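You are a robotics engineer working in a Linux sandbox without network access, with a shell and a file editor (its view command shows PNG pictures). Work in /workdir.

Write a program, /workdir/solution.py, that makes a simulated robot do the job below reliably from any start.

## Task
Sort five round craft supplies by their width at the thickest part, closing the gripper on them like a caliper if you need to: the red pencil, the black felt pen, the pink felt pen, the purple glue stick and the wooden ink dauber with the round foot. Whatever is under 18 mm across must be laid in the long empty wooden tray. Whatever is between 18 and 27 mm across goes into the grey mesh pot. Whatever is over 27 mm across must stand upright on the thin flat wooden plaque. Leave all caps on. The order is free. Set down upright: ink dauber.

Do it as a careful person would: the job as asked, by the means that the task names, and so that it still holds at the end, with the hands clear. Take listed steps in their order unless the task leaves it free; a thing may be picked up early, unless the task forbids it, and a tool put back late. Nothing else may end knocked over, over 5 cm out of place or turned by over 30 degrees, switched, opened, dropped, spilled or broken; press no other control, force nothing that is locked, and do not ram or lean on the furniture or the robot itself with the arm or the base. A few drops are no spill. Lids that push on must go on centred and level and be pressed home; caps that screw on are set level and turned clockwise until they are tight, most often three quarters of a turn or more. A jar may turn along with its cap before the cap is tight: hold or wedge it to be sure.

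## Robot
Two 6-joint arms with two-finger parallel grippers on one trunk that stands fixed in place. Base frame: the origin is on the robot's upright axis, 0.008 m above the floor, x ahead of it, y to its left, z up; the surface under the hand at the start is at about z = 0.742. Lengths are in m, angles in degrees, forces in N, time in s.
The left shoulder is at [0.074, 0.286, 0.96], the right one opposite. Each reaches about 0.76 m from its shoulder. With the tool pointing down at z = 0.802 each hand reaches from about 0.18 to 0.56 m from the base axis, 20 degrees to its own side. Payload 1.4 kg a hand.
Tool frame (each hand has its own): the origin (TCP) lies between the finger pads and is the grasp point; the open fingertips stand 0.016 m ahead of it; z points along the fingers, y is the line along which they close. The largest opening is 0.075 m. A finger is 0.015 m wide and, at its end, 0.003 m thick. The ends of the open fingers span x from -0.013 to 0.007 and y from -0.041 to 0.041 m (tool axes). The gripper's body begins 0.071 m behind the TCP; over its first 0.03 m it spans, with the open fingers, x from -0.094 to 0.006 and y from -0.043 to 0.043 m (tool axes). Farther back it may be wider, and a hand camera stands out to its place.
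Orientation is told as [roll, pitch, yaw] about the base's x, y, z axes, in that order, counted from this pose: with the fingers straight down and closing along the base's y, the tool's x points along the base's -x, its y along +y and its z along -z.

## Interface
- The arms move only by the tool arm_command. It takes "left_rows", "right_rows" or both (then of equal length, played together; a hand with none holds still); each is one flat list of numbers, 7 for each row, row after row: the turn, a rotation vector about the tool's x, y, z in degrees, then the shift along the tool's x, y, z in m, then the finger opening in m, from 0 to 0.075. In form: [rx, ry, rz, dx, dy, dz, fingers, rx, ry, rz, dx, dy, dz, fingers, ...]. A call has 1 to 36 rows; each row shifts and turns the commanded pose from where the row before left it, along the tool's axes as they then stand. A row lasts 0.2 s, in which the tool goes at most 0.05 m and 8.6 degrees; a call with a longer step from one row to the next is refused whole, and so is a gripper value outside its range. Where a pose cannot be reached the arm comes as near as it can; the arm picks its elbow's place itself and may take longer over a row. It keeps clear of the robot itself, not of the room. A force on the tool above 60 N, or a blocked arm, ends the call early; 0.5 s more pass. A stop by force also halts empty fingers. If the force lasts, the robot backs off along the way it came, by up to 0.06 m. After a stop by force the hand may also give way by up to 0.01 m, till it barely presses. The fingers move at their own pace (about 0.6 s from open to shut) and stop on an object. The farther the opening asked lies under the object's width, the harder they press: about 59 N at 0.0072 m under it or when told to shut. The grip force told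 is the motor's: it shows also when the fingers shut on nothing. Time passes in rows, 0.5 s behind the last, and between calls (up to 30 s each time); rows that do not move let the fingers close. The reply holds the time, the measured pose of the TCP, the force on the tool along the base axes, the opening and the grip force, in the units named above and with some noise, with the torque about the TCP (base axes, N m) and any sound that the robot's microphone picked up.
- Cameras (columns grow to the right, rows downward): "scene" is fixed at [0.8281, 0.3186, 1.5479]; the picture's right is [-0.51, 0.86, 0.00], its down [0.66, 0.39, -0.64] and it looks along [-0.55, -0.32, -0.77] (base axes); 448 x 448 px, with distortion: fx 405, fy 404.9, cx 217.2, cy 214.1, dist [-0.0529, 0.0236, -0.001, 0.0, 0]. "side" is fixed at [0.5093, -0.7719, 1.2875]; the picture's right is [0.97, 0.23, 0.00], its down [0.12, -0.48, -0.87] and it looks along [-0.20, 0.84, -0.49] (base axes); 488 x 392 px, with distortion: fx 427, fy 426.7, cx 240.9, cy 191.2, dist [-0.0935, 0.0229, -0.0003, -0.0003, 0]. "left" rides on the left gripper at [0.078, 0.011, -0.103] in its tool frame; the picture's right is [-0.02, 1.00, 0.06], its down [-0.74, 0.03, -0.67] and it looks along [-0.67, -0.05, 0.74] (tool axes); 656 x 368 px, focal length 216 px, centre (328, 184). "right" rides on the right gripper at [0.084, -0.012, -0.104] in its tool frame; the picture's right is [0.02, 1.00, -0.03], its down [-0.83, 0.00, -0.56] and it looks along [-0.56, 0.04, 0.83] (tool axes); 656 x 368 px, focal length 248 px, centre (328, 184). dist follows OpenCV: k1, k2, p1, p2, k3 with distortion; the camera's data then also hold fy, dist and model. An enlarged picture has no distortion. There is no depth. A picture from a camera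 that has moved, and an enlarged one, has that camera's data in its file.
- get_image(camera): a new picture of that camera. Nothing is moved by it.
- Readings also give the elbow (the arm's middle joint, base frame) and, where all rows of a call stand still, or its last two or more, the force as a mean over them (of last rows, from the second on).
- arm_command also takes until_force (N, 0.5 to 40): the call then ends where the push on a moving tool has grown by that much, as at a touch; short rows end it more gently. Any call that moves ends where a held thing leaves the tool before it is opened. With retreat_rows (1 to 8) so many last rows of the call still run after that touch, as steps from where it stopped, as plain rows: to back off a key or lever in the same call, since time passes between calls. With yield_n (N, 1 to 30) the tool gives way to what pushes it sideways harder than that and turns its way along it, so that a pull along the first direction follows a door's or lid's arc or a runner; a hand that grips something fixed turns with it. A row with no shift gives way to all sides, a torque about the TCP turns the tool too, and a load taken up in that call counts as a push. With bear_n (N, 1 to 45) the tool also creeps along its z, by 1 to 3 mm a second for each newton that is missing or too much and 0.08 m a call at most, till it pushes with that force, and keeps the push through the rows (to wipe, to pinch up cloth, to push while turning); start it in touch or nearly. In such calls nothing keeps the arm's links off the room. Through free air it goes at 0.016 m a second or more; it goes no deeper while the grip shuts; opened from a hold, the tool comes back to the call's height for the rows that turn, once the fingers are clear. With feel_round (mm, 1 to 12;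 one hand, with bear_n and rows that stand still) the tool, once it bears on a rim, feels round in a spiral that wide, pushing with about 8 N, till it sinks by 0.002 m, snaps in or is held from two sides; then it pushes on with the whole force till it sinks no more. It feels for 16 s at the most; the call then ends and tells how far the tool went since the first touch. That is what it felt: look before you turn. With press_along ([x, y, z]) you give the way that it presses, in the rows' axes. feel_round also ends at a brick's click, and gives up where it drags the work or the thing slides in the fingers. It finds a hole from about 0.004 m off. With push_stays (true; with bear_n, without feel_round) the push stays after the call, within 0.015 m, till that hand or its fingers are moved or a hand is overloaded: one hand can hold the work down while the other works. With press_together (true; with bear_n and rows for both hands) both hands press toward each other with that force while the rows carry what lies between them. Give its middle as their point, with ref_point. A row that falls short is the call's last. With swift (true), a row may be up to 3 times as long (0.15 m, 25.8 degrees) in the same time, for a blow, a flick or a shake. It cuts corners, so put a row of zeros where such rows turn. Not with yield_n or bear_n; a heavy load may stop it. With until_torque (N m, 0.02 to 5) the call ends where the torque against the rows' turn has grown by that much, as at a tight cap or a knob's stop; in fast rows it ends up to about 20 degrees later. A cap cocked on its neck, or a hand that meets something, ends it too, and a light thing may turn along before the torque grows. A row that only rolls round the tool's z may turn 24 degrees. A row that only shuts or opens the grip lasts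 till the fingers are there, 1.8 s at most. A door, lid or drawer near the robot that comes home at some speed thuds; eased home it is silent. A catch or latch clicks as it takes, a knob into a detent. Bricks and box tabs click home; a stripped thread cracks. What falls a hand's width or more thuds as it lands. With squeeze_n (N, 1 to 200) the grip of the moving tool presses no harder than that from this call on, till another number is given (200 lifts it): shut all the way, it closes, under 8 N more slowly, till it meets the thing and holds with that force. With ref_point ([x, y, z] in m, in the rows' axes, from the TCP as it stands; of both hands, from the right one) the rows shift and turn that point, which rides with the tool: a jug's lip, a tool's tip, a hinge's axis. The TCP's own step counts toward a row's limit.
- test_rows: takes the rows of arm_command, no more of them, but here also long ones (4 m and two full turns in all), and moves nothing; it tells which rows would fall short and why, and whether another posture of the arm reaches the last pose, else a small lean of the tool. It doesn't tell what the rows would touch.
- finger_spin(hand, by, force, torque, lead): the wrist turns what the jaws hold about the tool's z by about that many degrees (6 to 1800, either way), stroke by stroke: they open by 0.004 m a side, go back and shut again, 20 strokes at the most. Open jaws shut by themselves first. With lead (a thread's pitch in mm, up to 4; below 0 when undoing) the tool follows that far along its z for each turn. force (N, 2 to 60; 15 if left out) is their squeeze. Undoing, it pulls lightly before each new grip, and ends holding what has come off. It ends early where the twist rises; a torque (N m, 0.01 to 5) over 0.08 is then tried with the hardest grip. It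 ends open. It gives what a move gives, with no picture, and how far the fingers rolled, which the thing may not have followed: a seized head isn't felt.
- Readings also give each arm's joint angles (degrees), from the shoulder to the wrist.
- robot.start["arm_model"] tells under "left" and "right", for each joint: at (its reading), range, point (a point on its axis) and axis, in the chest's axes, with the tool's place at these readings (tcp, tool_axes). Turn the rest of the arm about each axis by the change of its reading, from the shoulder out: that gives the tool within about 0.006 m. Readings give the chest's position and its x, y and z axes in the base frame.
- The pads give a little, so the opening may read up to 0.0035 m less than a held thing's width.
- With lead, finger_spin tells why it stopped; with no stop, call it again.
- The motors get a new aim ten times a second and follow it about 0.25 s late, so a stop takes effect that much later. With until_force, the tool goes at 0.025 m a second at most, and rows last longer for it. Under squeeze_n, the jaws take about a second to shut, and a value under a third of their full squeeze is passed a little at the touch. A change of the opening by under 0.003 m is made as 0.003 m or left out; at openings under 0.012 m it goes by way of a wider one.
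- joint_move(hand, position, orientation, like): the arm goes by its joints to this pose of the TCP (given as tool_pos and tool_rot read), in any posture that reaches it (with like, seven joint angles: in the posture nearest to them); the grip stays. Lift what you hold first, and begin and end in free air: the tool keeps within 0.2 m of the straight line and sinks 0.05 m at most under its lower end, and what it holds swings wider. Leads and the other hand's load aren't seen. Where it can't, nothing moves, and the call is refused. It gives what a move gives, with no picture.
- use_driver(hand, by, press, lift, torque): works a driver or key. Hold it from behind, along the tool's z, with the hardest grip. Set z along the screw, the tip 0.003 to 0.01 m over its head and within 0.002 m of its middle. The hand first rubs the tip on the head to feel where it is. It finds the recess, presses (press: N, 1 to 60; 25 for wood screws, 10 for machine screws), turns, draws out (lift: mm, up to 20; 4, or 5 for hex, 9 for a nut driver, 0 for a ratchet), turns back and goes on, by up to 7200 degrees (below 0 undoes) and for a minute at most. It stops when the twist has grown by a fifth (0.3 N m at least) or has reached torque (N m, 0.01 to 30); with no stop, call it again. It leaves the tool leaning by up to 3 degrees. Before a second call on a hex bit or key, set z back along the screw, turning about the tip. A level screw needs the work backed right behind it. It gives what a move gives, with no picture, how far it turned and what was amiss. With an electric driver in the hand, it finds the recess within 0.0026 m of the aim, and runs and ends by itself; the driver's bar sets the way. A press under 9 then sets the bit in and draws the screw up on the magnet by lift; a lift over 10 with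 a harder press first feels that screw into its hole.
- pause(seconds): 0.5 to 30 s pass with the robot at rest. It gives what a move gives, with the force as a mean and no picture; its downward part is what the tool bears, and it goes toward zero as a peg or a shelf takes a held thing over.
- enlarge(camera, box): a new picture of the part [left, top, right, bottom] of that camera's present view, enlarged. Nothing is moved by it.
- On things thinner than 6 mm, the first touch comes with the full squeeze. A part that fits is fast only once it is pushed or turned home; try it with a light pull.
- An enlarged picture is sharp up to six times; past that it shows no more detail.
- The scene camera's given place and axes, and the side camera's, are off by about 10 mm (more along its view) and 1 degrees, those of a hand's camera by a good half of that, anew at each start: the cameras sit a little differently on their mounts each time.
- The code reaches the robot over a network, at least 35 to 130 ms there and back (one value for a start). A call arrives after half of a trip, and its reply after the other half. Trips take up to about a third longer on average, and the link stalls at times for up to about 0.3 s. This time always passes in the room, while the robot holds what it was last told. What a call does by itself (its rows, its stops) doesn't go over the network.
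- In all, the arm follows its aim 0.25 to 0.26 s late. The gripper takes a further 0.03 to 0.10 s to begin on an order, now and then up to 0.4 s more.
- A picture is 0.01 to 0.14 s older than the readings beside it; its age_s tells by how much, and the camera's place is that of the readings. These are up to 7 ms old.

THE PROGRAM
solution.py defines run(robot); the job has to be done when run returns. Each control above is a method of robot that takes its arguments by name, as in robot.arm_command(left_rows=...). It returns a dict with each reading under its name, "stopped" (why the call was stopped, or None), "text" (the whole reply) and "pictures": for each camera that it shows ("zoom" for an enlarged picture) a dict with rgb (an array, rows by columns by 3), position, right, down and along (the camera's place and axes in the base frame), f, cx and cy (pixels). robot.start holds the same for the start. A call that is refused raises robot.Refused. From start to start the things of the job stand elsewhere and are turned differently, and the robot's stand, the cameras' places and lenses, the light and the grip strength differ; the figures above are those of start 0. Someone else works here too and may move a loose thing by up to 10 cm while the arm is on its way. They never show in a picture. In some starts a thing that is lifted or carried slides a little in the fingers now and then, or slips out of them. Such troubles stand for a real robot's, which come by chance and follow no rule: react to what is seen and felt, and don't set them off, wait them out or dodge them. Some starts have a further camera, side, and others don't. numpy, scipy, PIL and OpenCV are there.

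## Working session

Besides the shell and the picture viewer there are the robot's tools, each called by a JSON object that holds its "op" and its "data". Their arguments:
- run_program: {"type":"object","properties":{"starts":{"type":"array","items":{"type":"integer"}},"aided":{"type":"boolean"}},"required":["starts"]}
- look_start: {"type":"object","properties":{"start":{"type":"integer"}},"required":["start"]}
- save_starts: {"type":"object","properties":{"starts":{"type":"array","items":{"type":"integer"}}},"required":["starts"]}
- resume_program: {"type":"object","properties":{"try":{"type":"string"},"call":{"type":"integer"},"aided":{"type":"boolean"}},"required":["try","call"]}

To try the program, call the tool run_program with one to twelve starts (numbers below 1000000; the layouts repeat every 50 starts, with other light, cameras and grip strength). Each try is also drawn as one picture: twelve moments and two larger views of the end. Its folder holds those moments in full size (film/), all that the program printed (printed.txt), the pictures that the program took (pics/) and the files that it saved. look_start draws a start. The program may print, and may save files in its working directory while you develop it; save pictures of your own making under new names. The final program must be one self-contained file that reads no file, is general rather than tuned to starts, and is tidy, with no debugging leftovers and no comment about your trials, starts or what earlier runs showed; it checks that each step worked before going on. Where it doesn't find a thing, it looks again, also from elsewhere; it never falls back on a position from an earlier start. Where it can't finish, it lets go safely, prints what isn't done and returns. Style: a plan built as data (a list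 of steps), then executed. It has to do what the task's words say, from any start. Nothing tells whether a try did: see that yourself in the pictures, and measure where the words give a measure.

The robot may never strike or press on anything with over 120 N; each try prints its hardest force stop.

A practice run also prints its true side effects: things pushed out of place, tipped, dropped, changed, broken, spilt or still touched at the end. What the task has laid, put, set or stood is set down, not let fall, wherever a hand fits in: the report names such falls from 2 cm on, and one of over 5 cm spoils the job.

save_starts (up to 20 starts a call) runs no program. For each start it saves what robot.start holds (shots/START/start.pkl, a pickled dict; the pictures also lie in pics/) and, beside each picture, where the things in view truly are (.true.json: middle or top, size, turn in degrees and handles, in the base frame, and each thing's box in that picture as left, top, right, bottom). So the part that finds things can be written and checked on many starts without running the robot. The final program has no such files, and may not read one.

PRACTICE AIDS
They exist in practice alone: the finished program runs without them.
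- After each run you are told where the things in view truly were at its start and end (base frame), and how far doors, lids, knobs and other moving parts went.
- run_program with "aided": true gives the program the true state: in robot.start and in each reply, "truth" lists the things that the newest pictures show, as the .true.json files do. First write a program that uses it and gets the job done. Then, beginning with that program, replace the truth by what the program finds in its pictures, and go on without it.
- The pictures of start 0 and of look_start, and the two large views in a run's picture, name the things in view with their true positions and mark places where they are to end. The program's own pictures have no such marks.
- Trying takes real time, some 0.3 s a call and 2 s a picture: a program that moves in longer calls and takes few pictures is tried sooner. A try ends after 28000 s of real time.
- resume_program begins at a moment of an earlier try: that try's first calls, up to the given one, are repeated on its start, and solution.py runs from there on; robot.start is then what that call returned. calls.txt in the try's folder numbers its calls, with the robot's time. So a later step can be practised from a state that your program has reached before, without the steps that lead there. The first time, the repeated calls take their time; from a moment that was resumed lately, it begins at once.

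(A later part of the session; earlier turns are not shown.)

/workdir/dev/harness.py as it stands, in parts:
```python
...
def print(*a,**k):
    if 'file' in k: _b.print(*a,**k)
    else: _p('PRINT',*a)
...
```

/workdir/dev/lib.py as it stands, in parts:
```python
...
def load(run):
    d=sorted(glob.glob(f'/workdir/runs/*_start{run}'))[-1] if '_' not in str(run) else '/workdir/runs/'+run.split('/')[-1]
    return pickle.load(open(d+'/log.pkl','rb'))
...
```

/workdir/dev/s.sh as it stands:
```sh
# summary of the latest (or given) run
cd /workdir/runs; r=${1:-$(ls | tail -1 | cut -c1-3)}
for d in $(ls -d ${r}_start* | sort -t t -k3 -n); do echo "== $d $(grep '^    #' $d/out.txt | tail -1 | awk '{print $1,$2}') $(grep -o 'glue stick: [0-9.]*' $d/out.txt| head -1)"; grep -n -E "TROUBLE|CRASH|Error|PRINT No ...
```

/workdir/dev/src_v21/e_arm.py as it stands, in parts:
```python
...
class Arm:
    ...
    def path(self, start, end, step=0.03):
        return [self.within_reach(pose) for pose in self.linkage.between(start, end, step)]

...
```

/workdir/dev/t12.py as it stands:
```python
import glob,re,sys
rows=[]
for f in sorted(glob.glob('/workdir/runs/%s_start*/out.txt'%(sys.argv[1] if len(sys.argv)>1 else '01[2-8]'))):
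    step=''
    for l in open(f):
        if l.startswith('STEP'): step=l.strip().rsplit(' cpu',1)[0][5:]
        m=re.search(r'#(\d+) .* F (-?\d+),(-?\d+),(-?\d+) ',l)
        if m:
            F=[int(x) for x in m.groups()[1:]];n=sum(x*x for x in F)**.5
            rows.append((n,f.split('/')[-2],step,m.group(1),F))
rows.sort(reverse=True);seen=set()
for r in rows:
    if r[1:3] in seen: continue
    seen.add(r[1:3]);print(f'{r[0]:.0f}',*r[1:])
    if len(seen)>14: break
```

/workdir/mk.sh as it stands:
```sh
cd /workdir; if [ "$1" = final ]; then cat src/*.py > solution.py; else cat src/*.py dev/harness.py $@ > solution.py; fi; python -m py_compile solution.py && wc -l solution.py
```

```bash
cd /workdir && export OMP_NUM_THREADS=1 && sh dev/s.sh 023 && python dev/t12.py 023; cat dev/harness.py
```

```text
== 023_start1000 #124 240s glue stick: 24.1
== 023_start8008 #126 242s glue stick: 22.6
== 023_start18024 #134 253s glue stick: 24.8
== 023_start23013 #134 274s glue stick: 23.2
== 023_start24029 #133 270s glue stick: 25.3
== 023_start25031 #130 243s glue stick: 23.9
12 023_start18024 pick black felt pen 42 [-2, 0, 12]
11 023_start1000 place glue stick 102 [-9, -5, -3]
10 023_start1000 pick red pencil 79 [-5, 9, 1]
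9 023_start18024 place ink dauber 29 [9, 3, 0]
9 023_start18024 place glue stick 109 [-8, -4, -3]
9 023_start23013 place glue stick 107 [-7, -5, -3]
9 023_start24029 place glue stick 110 [-7, -4, -3]
9 023_start23013 pick red pencil 54 [-3, 8, -1]
8 023_start25031 pick red pencil 31 [-4, 7, -2]
8 023_start1000 place ink dauber 19 [-8, -1, 0]
8 023_start8008 place red pencil 87 [-5, -6, 1]
8 023_start8008 place glue stick 103 [-7, -2, -3]
8 023_start18024 pick red pencil 62 [-4, 6, 3]
7 023_start18024 pick pink felt pen 87 [1, -2, 7]
7 023_start24029 place ink dauber 23 [-7, -1, -1]


# ===================== development harness (not part of the final program)
import pickle as _pk, time as _t, traceback as _tb
_LOG=[];_OUT=[None];_EV=[];_DR=[];_ST={'truth':{},'t':0,'n':0}
def _p(*a): print(*a,file=_OUT[0],flush=True)
_TN={'pencil tray':TRAY,'wooden plaque':PLAQUE,'pen pot':POT,PENCIL:PENCIL,PINK_PEN:PINK_PEN,BLACK_PEN:BLACK_PEN,GLUE:GLUE,DAUBER:DAUBER}
def _v(a,k=1000,d=0): return ','.join(f'{x*k:.{d}f}' for x in a)
def _plain(o): return {k:(('P',v.p,v.R) if isinstance(v,Pose) else ('A',v.hand) if isinstance(v,Arm) else v) for k,v in vars(o).items() if isinstance(v,(Pose,Arm,float,int,bool,type(None),np.floating,np.bool_)) or k in('slopes','home')}
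def _snap(w): return dict(x=w.belief.x.copy(),P=w.belief.P.copy(),whites=dict(w.whites),things={n:_plain(t) for n,t in w.things.items()},arms={h:_plain(a) for h,a in w.arms.items()})
class _Rob:
    def __init__(s,r): s.r=r;s.start=r.start;s.Refused=r.Refused
    def __getattr__(s,k):
        def call(**kw):
            r=getattr(s.r,k)(**kw);_ST['n']+=1
            for t in r.get('truth') or []:
                if 'centre' in t and t['name'] in _TN: _ST['truth'][_TN[t['name']]]=t
            if k=='arm_command':
                h='left' if 'left_rows' in kw else 'right';_ST['t']=r['time_s']
                extra=[l for l in r['text'].split('\n') if any(q in l for q in('reach','sound','heard','thud','click','left the','slip'))]
                _p(f"    #{_ST['n']} {r['time_s']:.0f}s {h[0]} n{len(kw[h+'_rows'])//7} p {_v(r[h+'_tool_pos'],d=1)} r {_v(r[h+'_tool_rot'],1)} F {_v(r.get(h+'_mean force') or r[h+'_force'],1)} g {r[h+'_grip_width']*1000:.1f}/{r[h+'_grasp_force']:.0f}",*(extra or [r['stopped'] or '']))
            return r
        return call
def _wrap(cls,name):
    def deco(f):
        old=getattr(cls,name);g=lambda *a,**k:f(old,*a,**k);g.__name__=name;setattr(cls,name,g)
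    return deco
@_wrap(Finder,'fit')
def _(old,f,*a,**k):
    m=old(f,*a,**k);_ST.setdefault('m',[]).append(m);return m
@_wrap(World,'track')
def _(old,w,v,t):
    _ST['m']=[];q=old(w,v,t)
    if _ST['m'] and v.noise<1:
        m=max(_ST['m'],key=lambda m:m.quality);_EV.append(f'{t.name[:4].strip()}:{m.quality*100:.0f}/{m.shown*100:.0f}'+('' if m.quality>.5 else '!'));_DR.append((m.edges.pixels,(0,255,0) if m.quality>.5 else (0,0,255)))
    return q
@_wrap(World,'search')
def _(old,w,v,t,*q):
    a=t.anchor;_ST['m']=[];old(w,v,t,*q);_EV.append(f'?{t.name[:4].strip()}'+str(sorted([int(m.quality*100) for m in _ST['m'] if m.shown>.55])[::-1][:2]).replace(' ','')+('*' if t.anchor is not a else ''))
@_wrap(World,'learn')
def _(old,w,*a):
    r=old(w,*a)
    if not r: _EV.append('GATE')
    return r
def _picture(w,v):
    im=np.ascontiguousarray(np.clip(v.rgb*190,0,255).astype('u1')[:,:,::-1])
    for px,col in [(v.outline(t.shape()).pixels,(255,0,0)) for t in w.known()]+_DR:
        for u in px[v.inside(px)].round().astype(int): im[u[1],u[0]]=col
    return im
@_wrap(World,'digest')
def _(old,w,cam,pic):
    sn=_snap(w);_EV.clear();_DR.clear();t0=_t.process_time();v=old(w,cam,pic);T=_ST['truth'];_ST['truth']={}
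    _LOG.append((cam,{**pic,'rgb':cv2.imencode('.png',pic['rgb'])[1]},sn,T))
    if vars(w).get('last_pot'): _EV.append('inpot '+_v(w.last_pot,1e4,1));w.last_pot=None
    _p(f'  [{len(_LOG)-1}] {cam} {_t.process_time()-t0:.1f}s',*_EV)
    def e(t):
        c=np.array(T[t.name]['centre']);m=t.middle
        if t.name==GLUE: m=t.pose.apply(UP*t.length*.45)
        if 'felt' in t.name: y=(T[t.name]['yaw']-90)*DEG;c=c+.003*np.array([np.cos(y),np.sin(y),0])
        return f"{t.name[:4].strip()} {_v(m-c)}"+(f" HELD tilt {np.degrees(np.arccos(t.pose.R[2,2])):.0f}/{T[t.name]['tilt']} foot {T[t.name]['foot_top_z'][0]} in {_v(t.carrier.tool().inverse().apply(t.middle),d=1)}" if t.carrier else '')
    if T: _p('       err',f'table {w.table():.4f}',' | '.join(e(t) for t in w.known() if t.name in T))
    im=_picture(w,v);cv2.putText(im,str(len(_LOG)-1),(4,16),0,.6,(0,0,255),2);cv2.imwrite(f'v{len(_LOG)-1:03d}.png',im)
    return v
@_wrap(Job,'approach')
def _(old,j,m,*a,**k):
    t=m.tool();_p(f"  approach {m.arm.hand} {_v(t.p)} yaw {np.degrees(yaw_of(t.R[:,1]))-90:.0f} tilt {np.degrees(np.arctan2(-t.R[2,0],-t.R[2,2])):.0f} open {m.opening*1000:.0f} dip {m.dip*1000:.0f} cost {m.cost:.1f}");r=old(j,m,*a,**k)
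    _p('  ->',r,_v(m.tool().twist_to(m.arm.tool())/sigmas_of(1,1),1,1));return r
for _n in ('survey','pick','measure','lift','place','check','let_go','put_back'):
    if hasattr(Job,_n):
        @_wrap(Job,_n)
        def _(old,j,*a,n=_n):
            _p('STEP',n,*[x.name for x in a],f'cpu {_t.process_time():.0f}')
            try: return old(j,*a)
            except Trouble as e: _p('TROUBLE',n,*[x.name for x in a],e);raise
_run=run
import builtins as _b
def print(*a,**k):
    if 'file' in k: _b.print(*a,**k)
    else: _p('PRINT',*a)
def run(robot):
    _OUT[0]=open('out.txt','w')
    try: _run(_Rob(robot))
    except Exception: _p('CRASH',_tb.format_exc());_b.print('CRASH')
    _p('END',_ST['n'],_ST['t'])
    _pk.dump(({k:v for k,v in dict(robot.start).items()},_LOG),open('log.pkl','wb'))
```

View /workdir/runs/023_start23013/film.png

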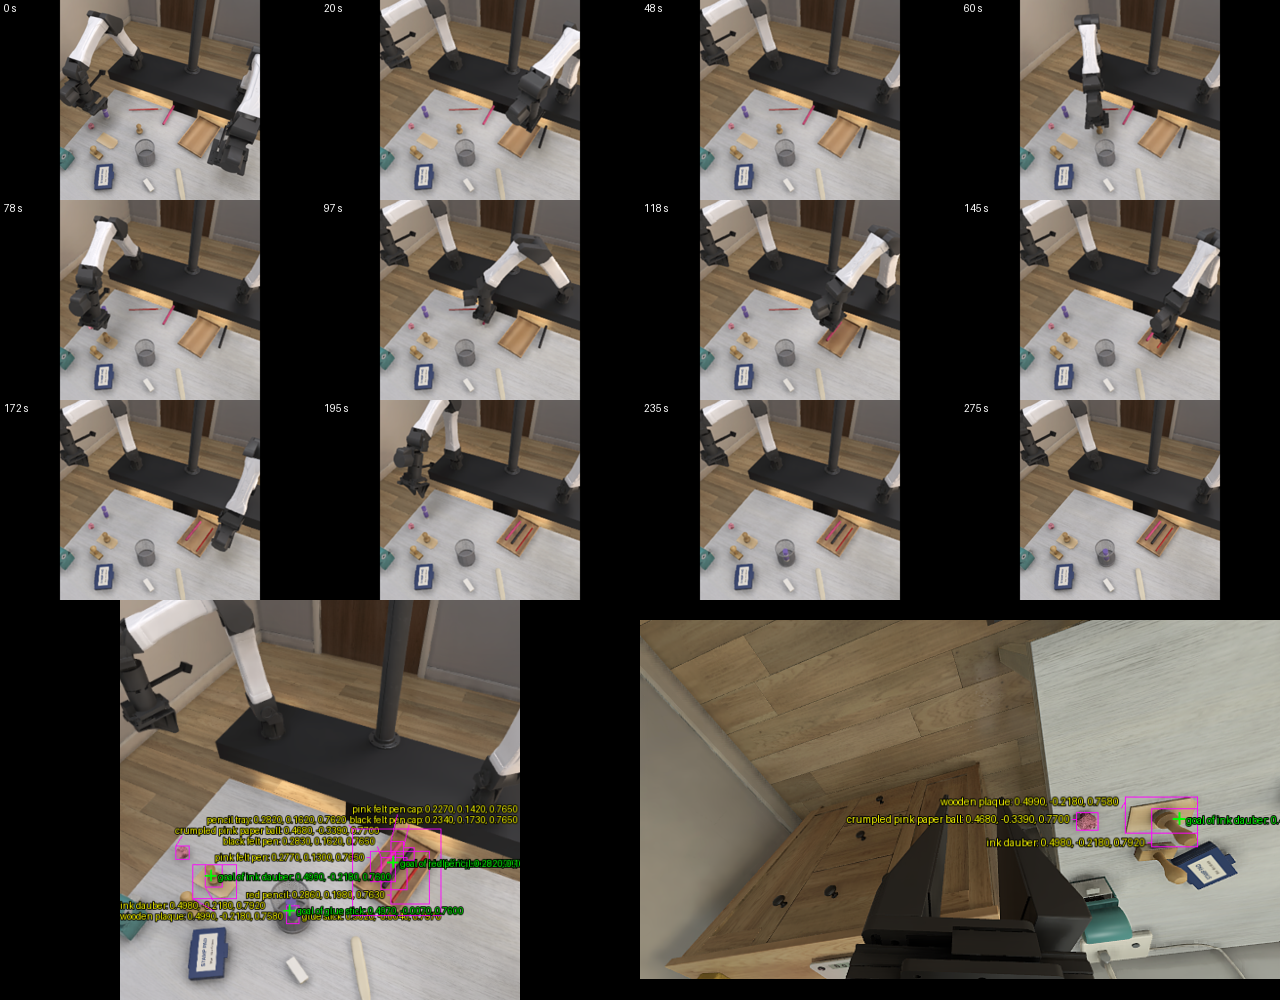

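```bash
cd /workdir && export OMP_NUM_THREADS=1 && cat > dev/t13.py <<'E'
import pickle,sys,numpy as np
sys.path.insert(0,'/workdir')
st,log=pickle.load(open(sys.argv[1]+'/log.pkl','rb'))
print(type(log[0][2]['things']['tray']), log[5][2]['things']['tray'].keys())
prev=None
for i,(cam,pic,sn,T) in enumerate(log):
    h=sn['things']['tray'].get('home')
    if h is not None and (prev is None or np.linalg.norm(h-prev)>0.0015):
        print(i,cam,np.round(h*1000,1)); prev=h
E
python dev/t13.py runs/023_start23013; grep -n -E "STEP|approach|GATE" runs/023_start23013/out.txt | cut -c1-150
```

```text
<class 'dict'> dict_keys(['anchor', 'carrier', 'hold', 'home', 'trust', 'end_votes', 'in_pot'])
3 right [283.7 173.1 755.5]
14 left [283.  171.8 756.9]
30 left [282.4 170.4 757.9]
46 side [282.2 167.7 758.4]
1:STEP survey cpu 0
14:STEP pick ink dauber cpu 13
15:  approach right 387,-103,810 yaw 31 tilt 20 open 51 dip 30 cost 0.2
25:STEP measure ink dauber cpu 14
27:STEP lift ink dauber cpu 14
30:STEP place ink dauber cpu 14
31:  approach right 495,-219,813 yaw 11 tilt 19 open 39 dip 15 cost 0.1
41:STEP check ink dauber cpu 15
43:STEP pick pink felt pen cpu 15
44:  approach left 233,-15,767 yaw 0 tilt -0 open 32 dip 30 cost 0.8
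57:STEP measure pink felt pen cpu 16
59:STEP lift pink felt pen cpu 16
62:STEP place pink felt pen cpu 16
63:  approach left 277,139,772 yaw -11 tilt 0 open 20 dip 15 cost 0.4
73:STEP check pink felt pen cpu 16
75:STEP pick red pencil cpu 16
76:  approach left 259,-160,768 yaw -63 tilt 10 open 27 dip 30 cost 3.4
88:STEP measure red pencil cpu 17
90:STEP lift red pencil cpu 17
93:STEP place red pencil cpu 17
94:  approach left 308,203,774 yaw -12 tilt 11 open 15 dip 15 cost 0.2
104:STEP check red pencil cpu 18
106:STEP pick black felt pen cpu 18
107:  approach left 247,276,769 yaw -0 tilt -10 open 32 dip 30 cost 2.8
119:STEP measure black felt pen cpu 18
121:STEP lift black felt pen cpu 18
124:STEP place black felt pen cpu 19
125:  approach left 285,170,774 yaw -12 tilt -10 open 20 dip 15 cost 1.5
135:STEP check black felt pen cpu 19
137:STEP pick glue stick cpu 19
138:  approach right 379,-304,831 yaw -1 tilt 30 open 43 dip 30 cost 5.1
149:STEP measure glue stick cpu 22
151:STEP lift glue stick cpu 22
154:STEP place glue stick cpu 22
155:  approach right 503,-2,834 yaw 34 tilt 30 open 31 dip 115 cost 5.2
167:STEP check glue stick cpu 22
174:STEP survey cpu 23
186:STEP let_go cpu 26
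```

```bash
cd /workdir && sed -n 43,136p runs/023_start23013/out.txt | cut -c1-170
```

```text
STEP pick pink felt pen cpu 15
  approach left 233,-15,767 yaw 0 tilt -0 open 32 dip 30 cost 0.8
    #32 83s r n22 p 252.4,-484.8,972.9 r -1,-2,-20 F 4,-3,2 g 39.4/0 
    #33 90s l n34 p 232.5,-24.1,873.0 r -1,-1,-3 F 0,-0,1 g 32.9/0 
  [13] left 0.2s tray:80/89 red:100/100 pink:100/85 blac:100/64 glue:95/100 pot:97/25 plaq:82/30
    #35 95s l n17 p 231.5,-24.7,801.9 r -1,-1,-3 F -0,-0,2 g 32.9/0 
  [14] left 0.1s red:99/100 pink:100/68 tray:80/56 glue:100/26
    #37 97s l n9 p 231.8,-25.7,775.3 r -1,-1,-4 F 0,-0,4 g 32.9/0 
  [15] left 0.1s red:100/61 tray:85/42 pink:100/42
    #39 98s l n3 p 231.5,-26.2,775.2 r -1,-1,-4 F 1,-0,4 g 32.9/0 
    #40 100s l n3 p 231.5,-26.0,775.1 r -1,-1,-4 F -1,2,4 g 32.9/0 
    #41 101s l n3 p 231.3,-26.2,775.1 r -1,-1,-4 F 1,-0,6 g 32.9/0 
  -> True 0.3,-0.4,2.7,-0.0,0.0,-0.2
    #42 103s l n3 p 231.4,-27.6,775.1 r -1,-1,-4 F 0,0,4 g 11.6/23 
STEP measure pink felt pen cpu 16
PRINT pink felt pen: 12.0 mm across, goes to the tray
STEP lift pink felt pen cpu 16
    #43 106s l n13 p 249.7,-24.2,798.5 r -0,-0,-3 F -1,-0,-2 g 11.6/23 
  [16] left 0.1s red:99/100 tray:88/57 pink:100/44
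STEP place pink felt pen cpu 16
  approach left 277,139,772 yaw -11 tilt 0 open 20 dip 15 cost 0.4
    #45 110s l n14 p 276.0,130.2,809.3 r 0,-0,-15 F 3,-2,-1 g 11.6/23 
  [17] left 0.1s blac:94/62 pink:100/44 tray:100/51
    #47 112s l n8 p 277.2,131.8,790.2 r 0,-1,-15 F -1,-1,2 g 11.6/23 
  [18] left 0.1s blac:82/60 pink:100/44 tray:100/49
    #49 114s l n5 p 276.6,131.7,775.3 r 0,-2,-15 F -1,-0,3 g 11.6/24 
  [19] left 0.1s blac:77/58 pink:100/43 tray:99/47
  -> True -0.7,-0.2,0.1,0.3,0.5,0.1
    #51 116s l n3 p 276.6,131.7,775.2 r 0,-2,-15 F 0,-0,3 g 19.7/0 
    #52 118s l n9 p 275.4,133.7,850.0 r 0,-1,-15 F -0,0,-3 g 19.7/0 
STEP check pink felt pen cpu 16
  [20] left 0.1s blac:100/64 tray:96/57 plaq:96/63 pink:100/89 ink:100/29
STEP pick red pencil cpu 16
  approach left 259,-160,768 yaw -63 tilt 10 open 27 dip 30 cost 3.4
    #54 123s l n22 p 262.1,-171.1,879.4 r 1,-14,-66 F -3,8,-1 g 27.8/0 
  [21] left 0.1s red:100/88 plaq:95/87 ink:95/100
    #56 128s l n18 p 256.4,-175.2,807.1 r 1,-12,-67 F 0,-0,1 g 27.8/0 
  [22] left 0.1s red:100/96 plaq:93/84 ink:88/100
    #58 130s l n9 p 256.3,-174.1,780.3 r 1,-12,-67 F 0,-0,4 g 27.8/0 
  [23] left 0.1s red:98/100 plaq:99/84 ink:91/100
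    #60 132s l n4 p 257.3,-173.9,781.0 r 0,-12,-67 F 1,-4,1 g 27.8/0 
    #61 133s l n4 p 256.4,-174.2,780.8 r 0,-12,-67 F 2,-4,3 g 27.5/0 
    #62 134s l n3 p 256.5,-173.9,780.5 r 0,-12,-67 F -1,1,3 g 27.8/0 
  -> True 0.8,-1.5,3.1,-0.5,-0.3,-0.1
    #63 136s l n3 p 255.6,-174.0,780.3 r 0,-12,-67 F -1,3,3 g 7.0/43 
STEP measure red pencil cpu 17
PRINT red pencil: 7.4 mm across, goes to the tray
STEP lift red pencil cpu 17
    #64 139s l n11 p 255.0,-169.4,797.5 r 0,-11,-67 F -1,1,-3 g 7.0/43 
  [24] left 0.1s plaq:91/84 red:95/52 ink:88/100
STEP place red pencil cpu 17
  approach left 308,203,774 yaw -12 tilt 11 open 15 dip 15 cost 0.2
    #66 145s l n24 p 307.7,196.1,812.1 r 1,-11,-15 F 3,-2,-1 g 7.0/43 
  [25] left 0.2s pink:100/100 tray:100/55 red:98/52 plaq:94/83 blac:100/47 pot:98/31 ink:79/66
    #68 147s l n8 p 307.1,196.9,791.5 r 1,-11,-15 F -0,1,2 g 7.0/42 
  [26] left 0.2s pink:98/100 red:98/51 tray:100/51 plaq:89/82 blac:92/50 ink:100/31
    #70 149s l n6 p 307.4,196.1,776.2 r 1,-11,-15 F 0,0,2 g 7.0/43 
  [27] left 0.2s pink:99/99 red:99/51 plaq:89/80 blac:82/49 tray:100/48
  -> True 0.3,-0.1,-0.6,-0.0,-0.1,0.1
    #72 151s l n3 p 307.5,196.1,776.2 r 1,-11,-15 F 1,0,2 g 15.9/0 
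    #73 153s l n9 p 304.9,198.5,851.5 r 1,-11,-15 F -0,-0,-2 g 15.9/0 
STEP check red pencil cpu 18
  [28] left 0.2s pink:100/100 tray:96/58 blac:100/47 plaq:93/83 ink:71/100 pot:100/41 red:100/88
STEP pick black felt pen cpu 18
  approach left 247,276,769 yaw -0 tilt -10 open 32 dip 30 cost 2.8
    #75 157s l n14 p 249.6,272.0,874.2 r 1,9,-4 F -0,-0,2 g 31.9/0 
  [29] left 0.1s blac:99/100 tray:73/76 pink:98/100 red:97/64 pot:96/25
    #77 161s l n17 p 245.8,272.4,799.5 r 0,10,-4 F -0,-1,2 g 31.9/0 
  [30] left 0.1s blac:100/100 pink:98/100 tray:63/69 red:97/50
    #79 164s l n9 p 245.6,273.2,771.6 r 0,10,-4 F -0,-0,7 g 31.9/0 
  [31] left 0.1s pink:99/100 blac:88/100 red:99/48 tray:59/46
    #81 165s l n3 p 245.7,273.0,771.5 r 0,10,-4 F 1,0,6 g 31.9/0 
    #82 166s l n3 p 245.8,272.8,771.4 r 0,10,-4 F 2,-0,6 g 31.9/0 
    #83 167s l n3 p 245.8,272.8,771.4 r 0,10,-4 F 2,1,6 g 31.9/0 
  -> True 0.3,-0.2,2.3,0.1,0.1,-0.2
    #84 170s l n3 p 246.0,272.8,771.4 r 0,10,-4 F 3,-0,5 g 11.6/22 
STEP measure black felt pen cpu 18
PRINT black felt pen: 12.2 mm across, goes to the tray
STEP lift black felt pen cpu 18
    #85 172s l n11 p 251.3,272.9,799.4 r 0,10,-4 F 0,-0,-3 g 11.6/22 
  [32] left 0.1s pink:99/100 tray:70/76 red:98/73 blac:99/44
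STEP place black felt pen cpu 19
  approach left 285,170,774 yaw -12 tilt -10 open 20 dip 15 cost 1.5
    #87 176s l n13 p 283.6,163.4,814.3 r -0,9,-16 F -3,2,1 g 11.6/22 
  [33] left 0.1s red:99/97 pink:100/74 tray:95/61 blac:100/44
    #89 178s l n8 p 281.5,160.9,790.2 r -0,10,-16 F -1,1,2 g 11.6/22 
  [34] left 0.1s red:99/89 pink:100/68 tray:95/53
    #91 180s l n6 p 281.7,162.0,775.3 r -0,10,-16 F -0,-0,2 g 11.6/23 
  [35] left 0.1s red:99/84 pink:99/67 tray:94/51
  -> True -0.6,-0.3,0.0,0.1,0.2,-0.0
    #93 182s l n3 p 281.6,162.1,775.3 r -0,10,-16 F 1,-0,2 g 20.5/0 
    #94 184s l n9 p 279.8,163.8,851.6 r -0,10,-16 F -0,0,-2 g 20.5/0 
STEP check black felt pen cpu 19
  [36] left 0.1s red:100/93 tray:94/84 pink:100/69 blac:100/83
```

```bash
cd /workdir && ls runs/023_start23013/film; cat dev/v.py
```

```text
00_0s.png
01_20s.png
02_48s.png
03_60s.png
04_78s.png
05_97s.png
06_118s.png
07_145s.png
08_172s.png
09_195s.png
10_235s.png
11_275s.png
import sys,cv2,numpy as np,glob
ims=[];sc=1;nc=3
for a in sys.argv[1:]:
    if a[0]=='x': sc=float(a[1:]);continue
    if a[0]=='c': nc=int(a[1:]);continue
    s,ks=a.split(':');d=sorted(glob.glob(f'/workdir/runs/*_start{s}'))[-1] if '_' not in s else '/workdir/runs/'+s
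    ims+=[cv2.imread(f'{d}/v{int(k):03d}.png') for k in ks.split(',')]
H=max(i.shape[0] for i in ims);W=max(i.shape[1] for i in ims)
M=np.zeros((H*((len(ims)+nc-1)//nc),W*min(nc,len(ims)),3),np.uint8)
for k,i in enumerate(ims): M[k//nc*H:k//nc*H+i.shape[0],k%nc*W:k%nc*W+i.shape[1]]=i
cv2.imwrite('/workdir/dev/a.png',cv2.resize(M,None,fx=sc,fy=sc,interpolation=cv2.INTER_AREA if sc<1 else cv2.INTER_CUBIC))
```

```bash
cd /workdir && python dev/v.py 23013:13,19,20,28,30,33 c2
```

```text
(no output)
```

View /workdir/dev/a.png

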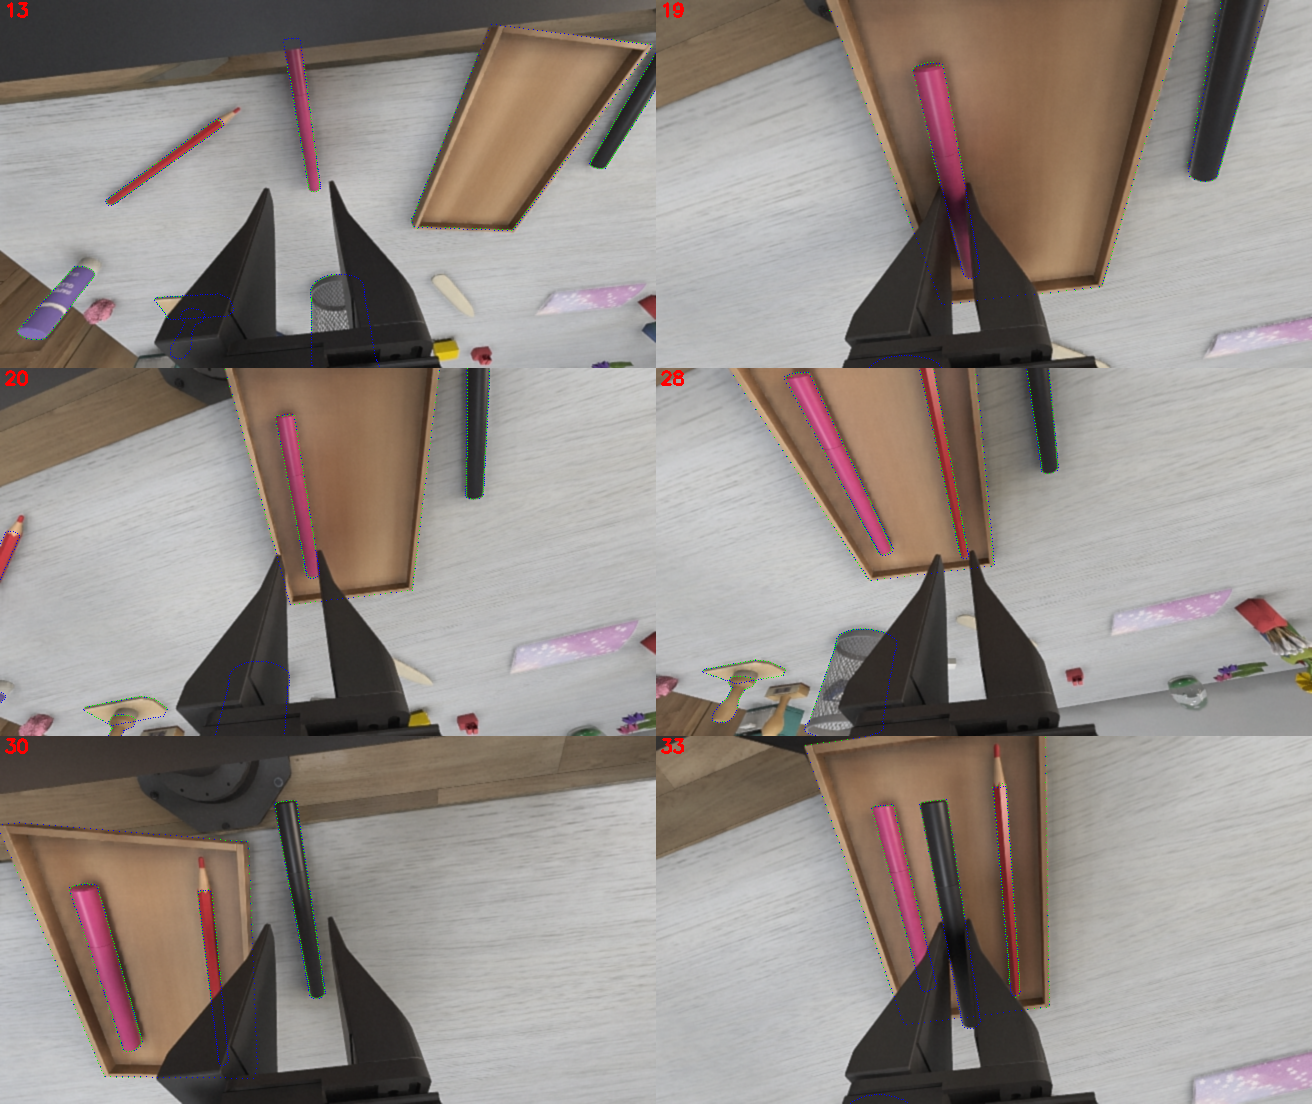

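```bash
cd /workdir && cp -r src dev/src_v23 && sh mk.sh final && awk 'length>120' solution.py | wc -l; python -m pyflakes solution.py 2>&1 | head; grep -n -i -E "open\(|pickle|truth|imwrite|debug|TODO|trial" solution.py; md5sum solution.py
```

```text
1527 solution.py
0
python3.13: No module named pyflakes
ab882fce304ac39bf5715a17fa502045  solution.py
```

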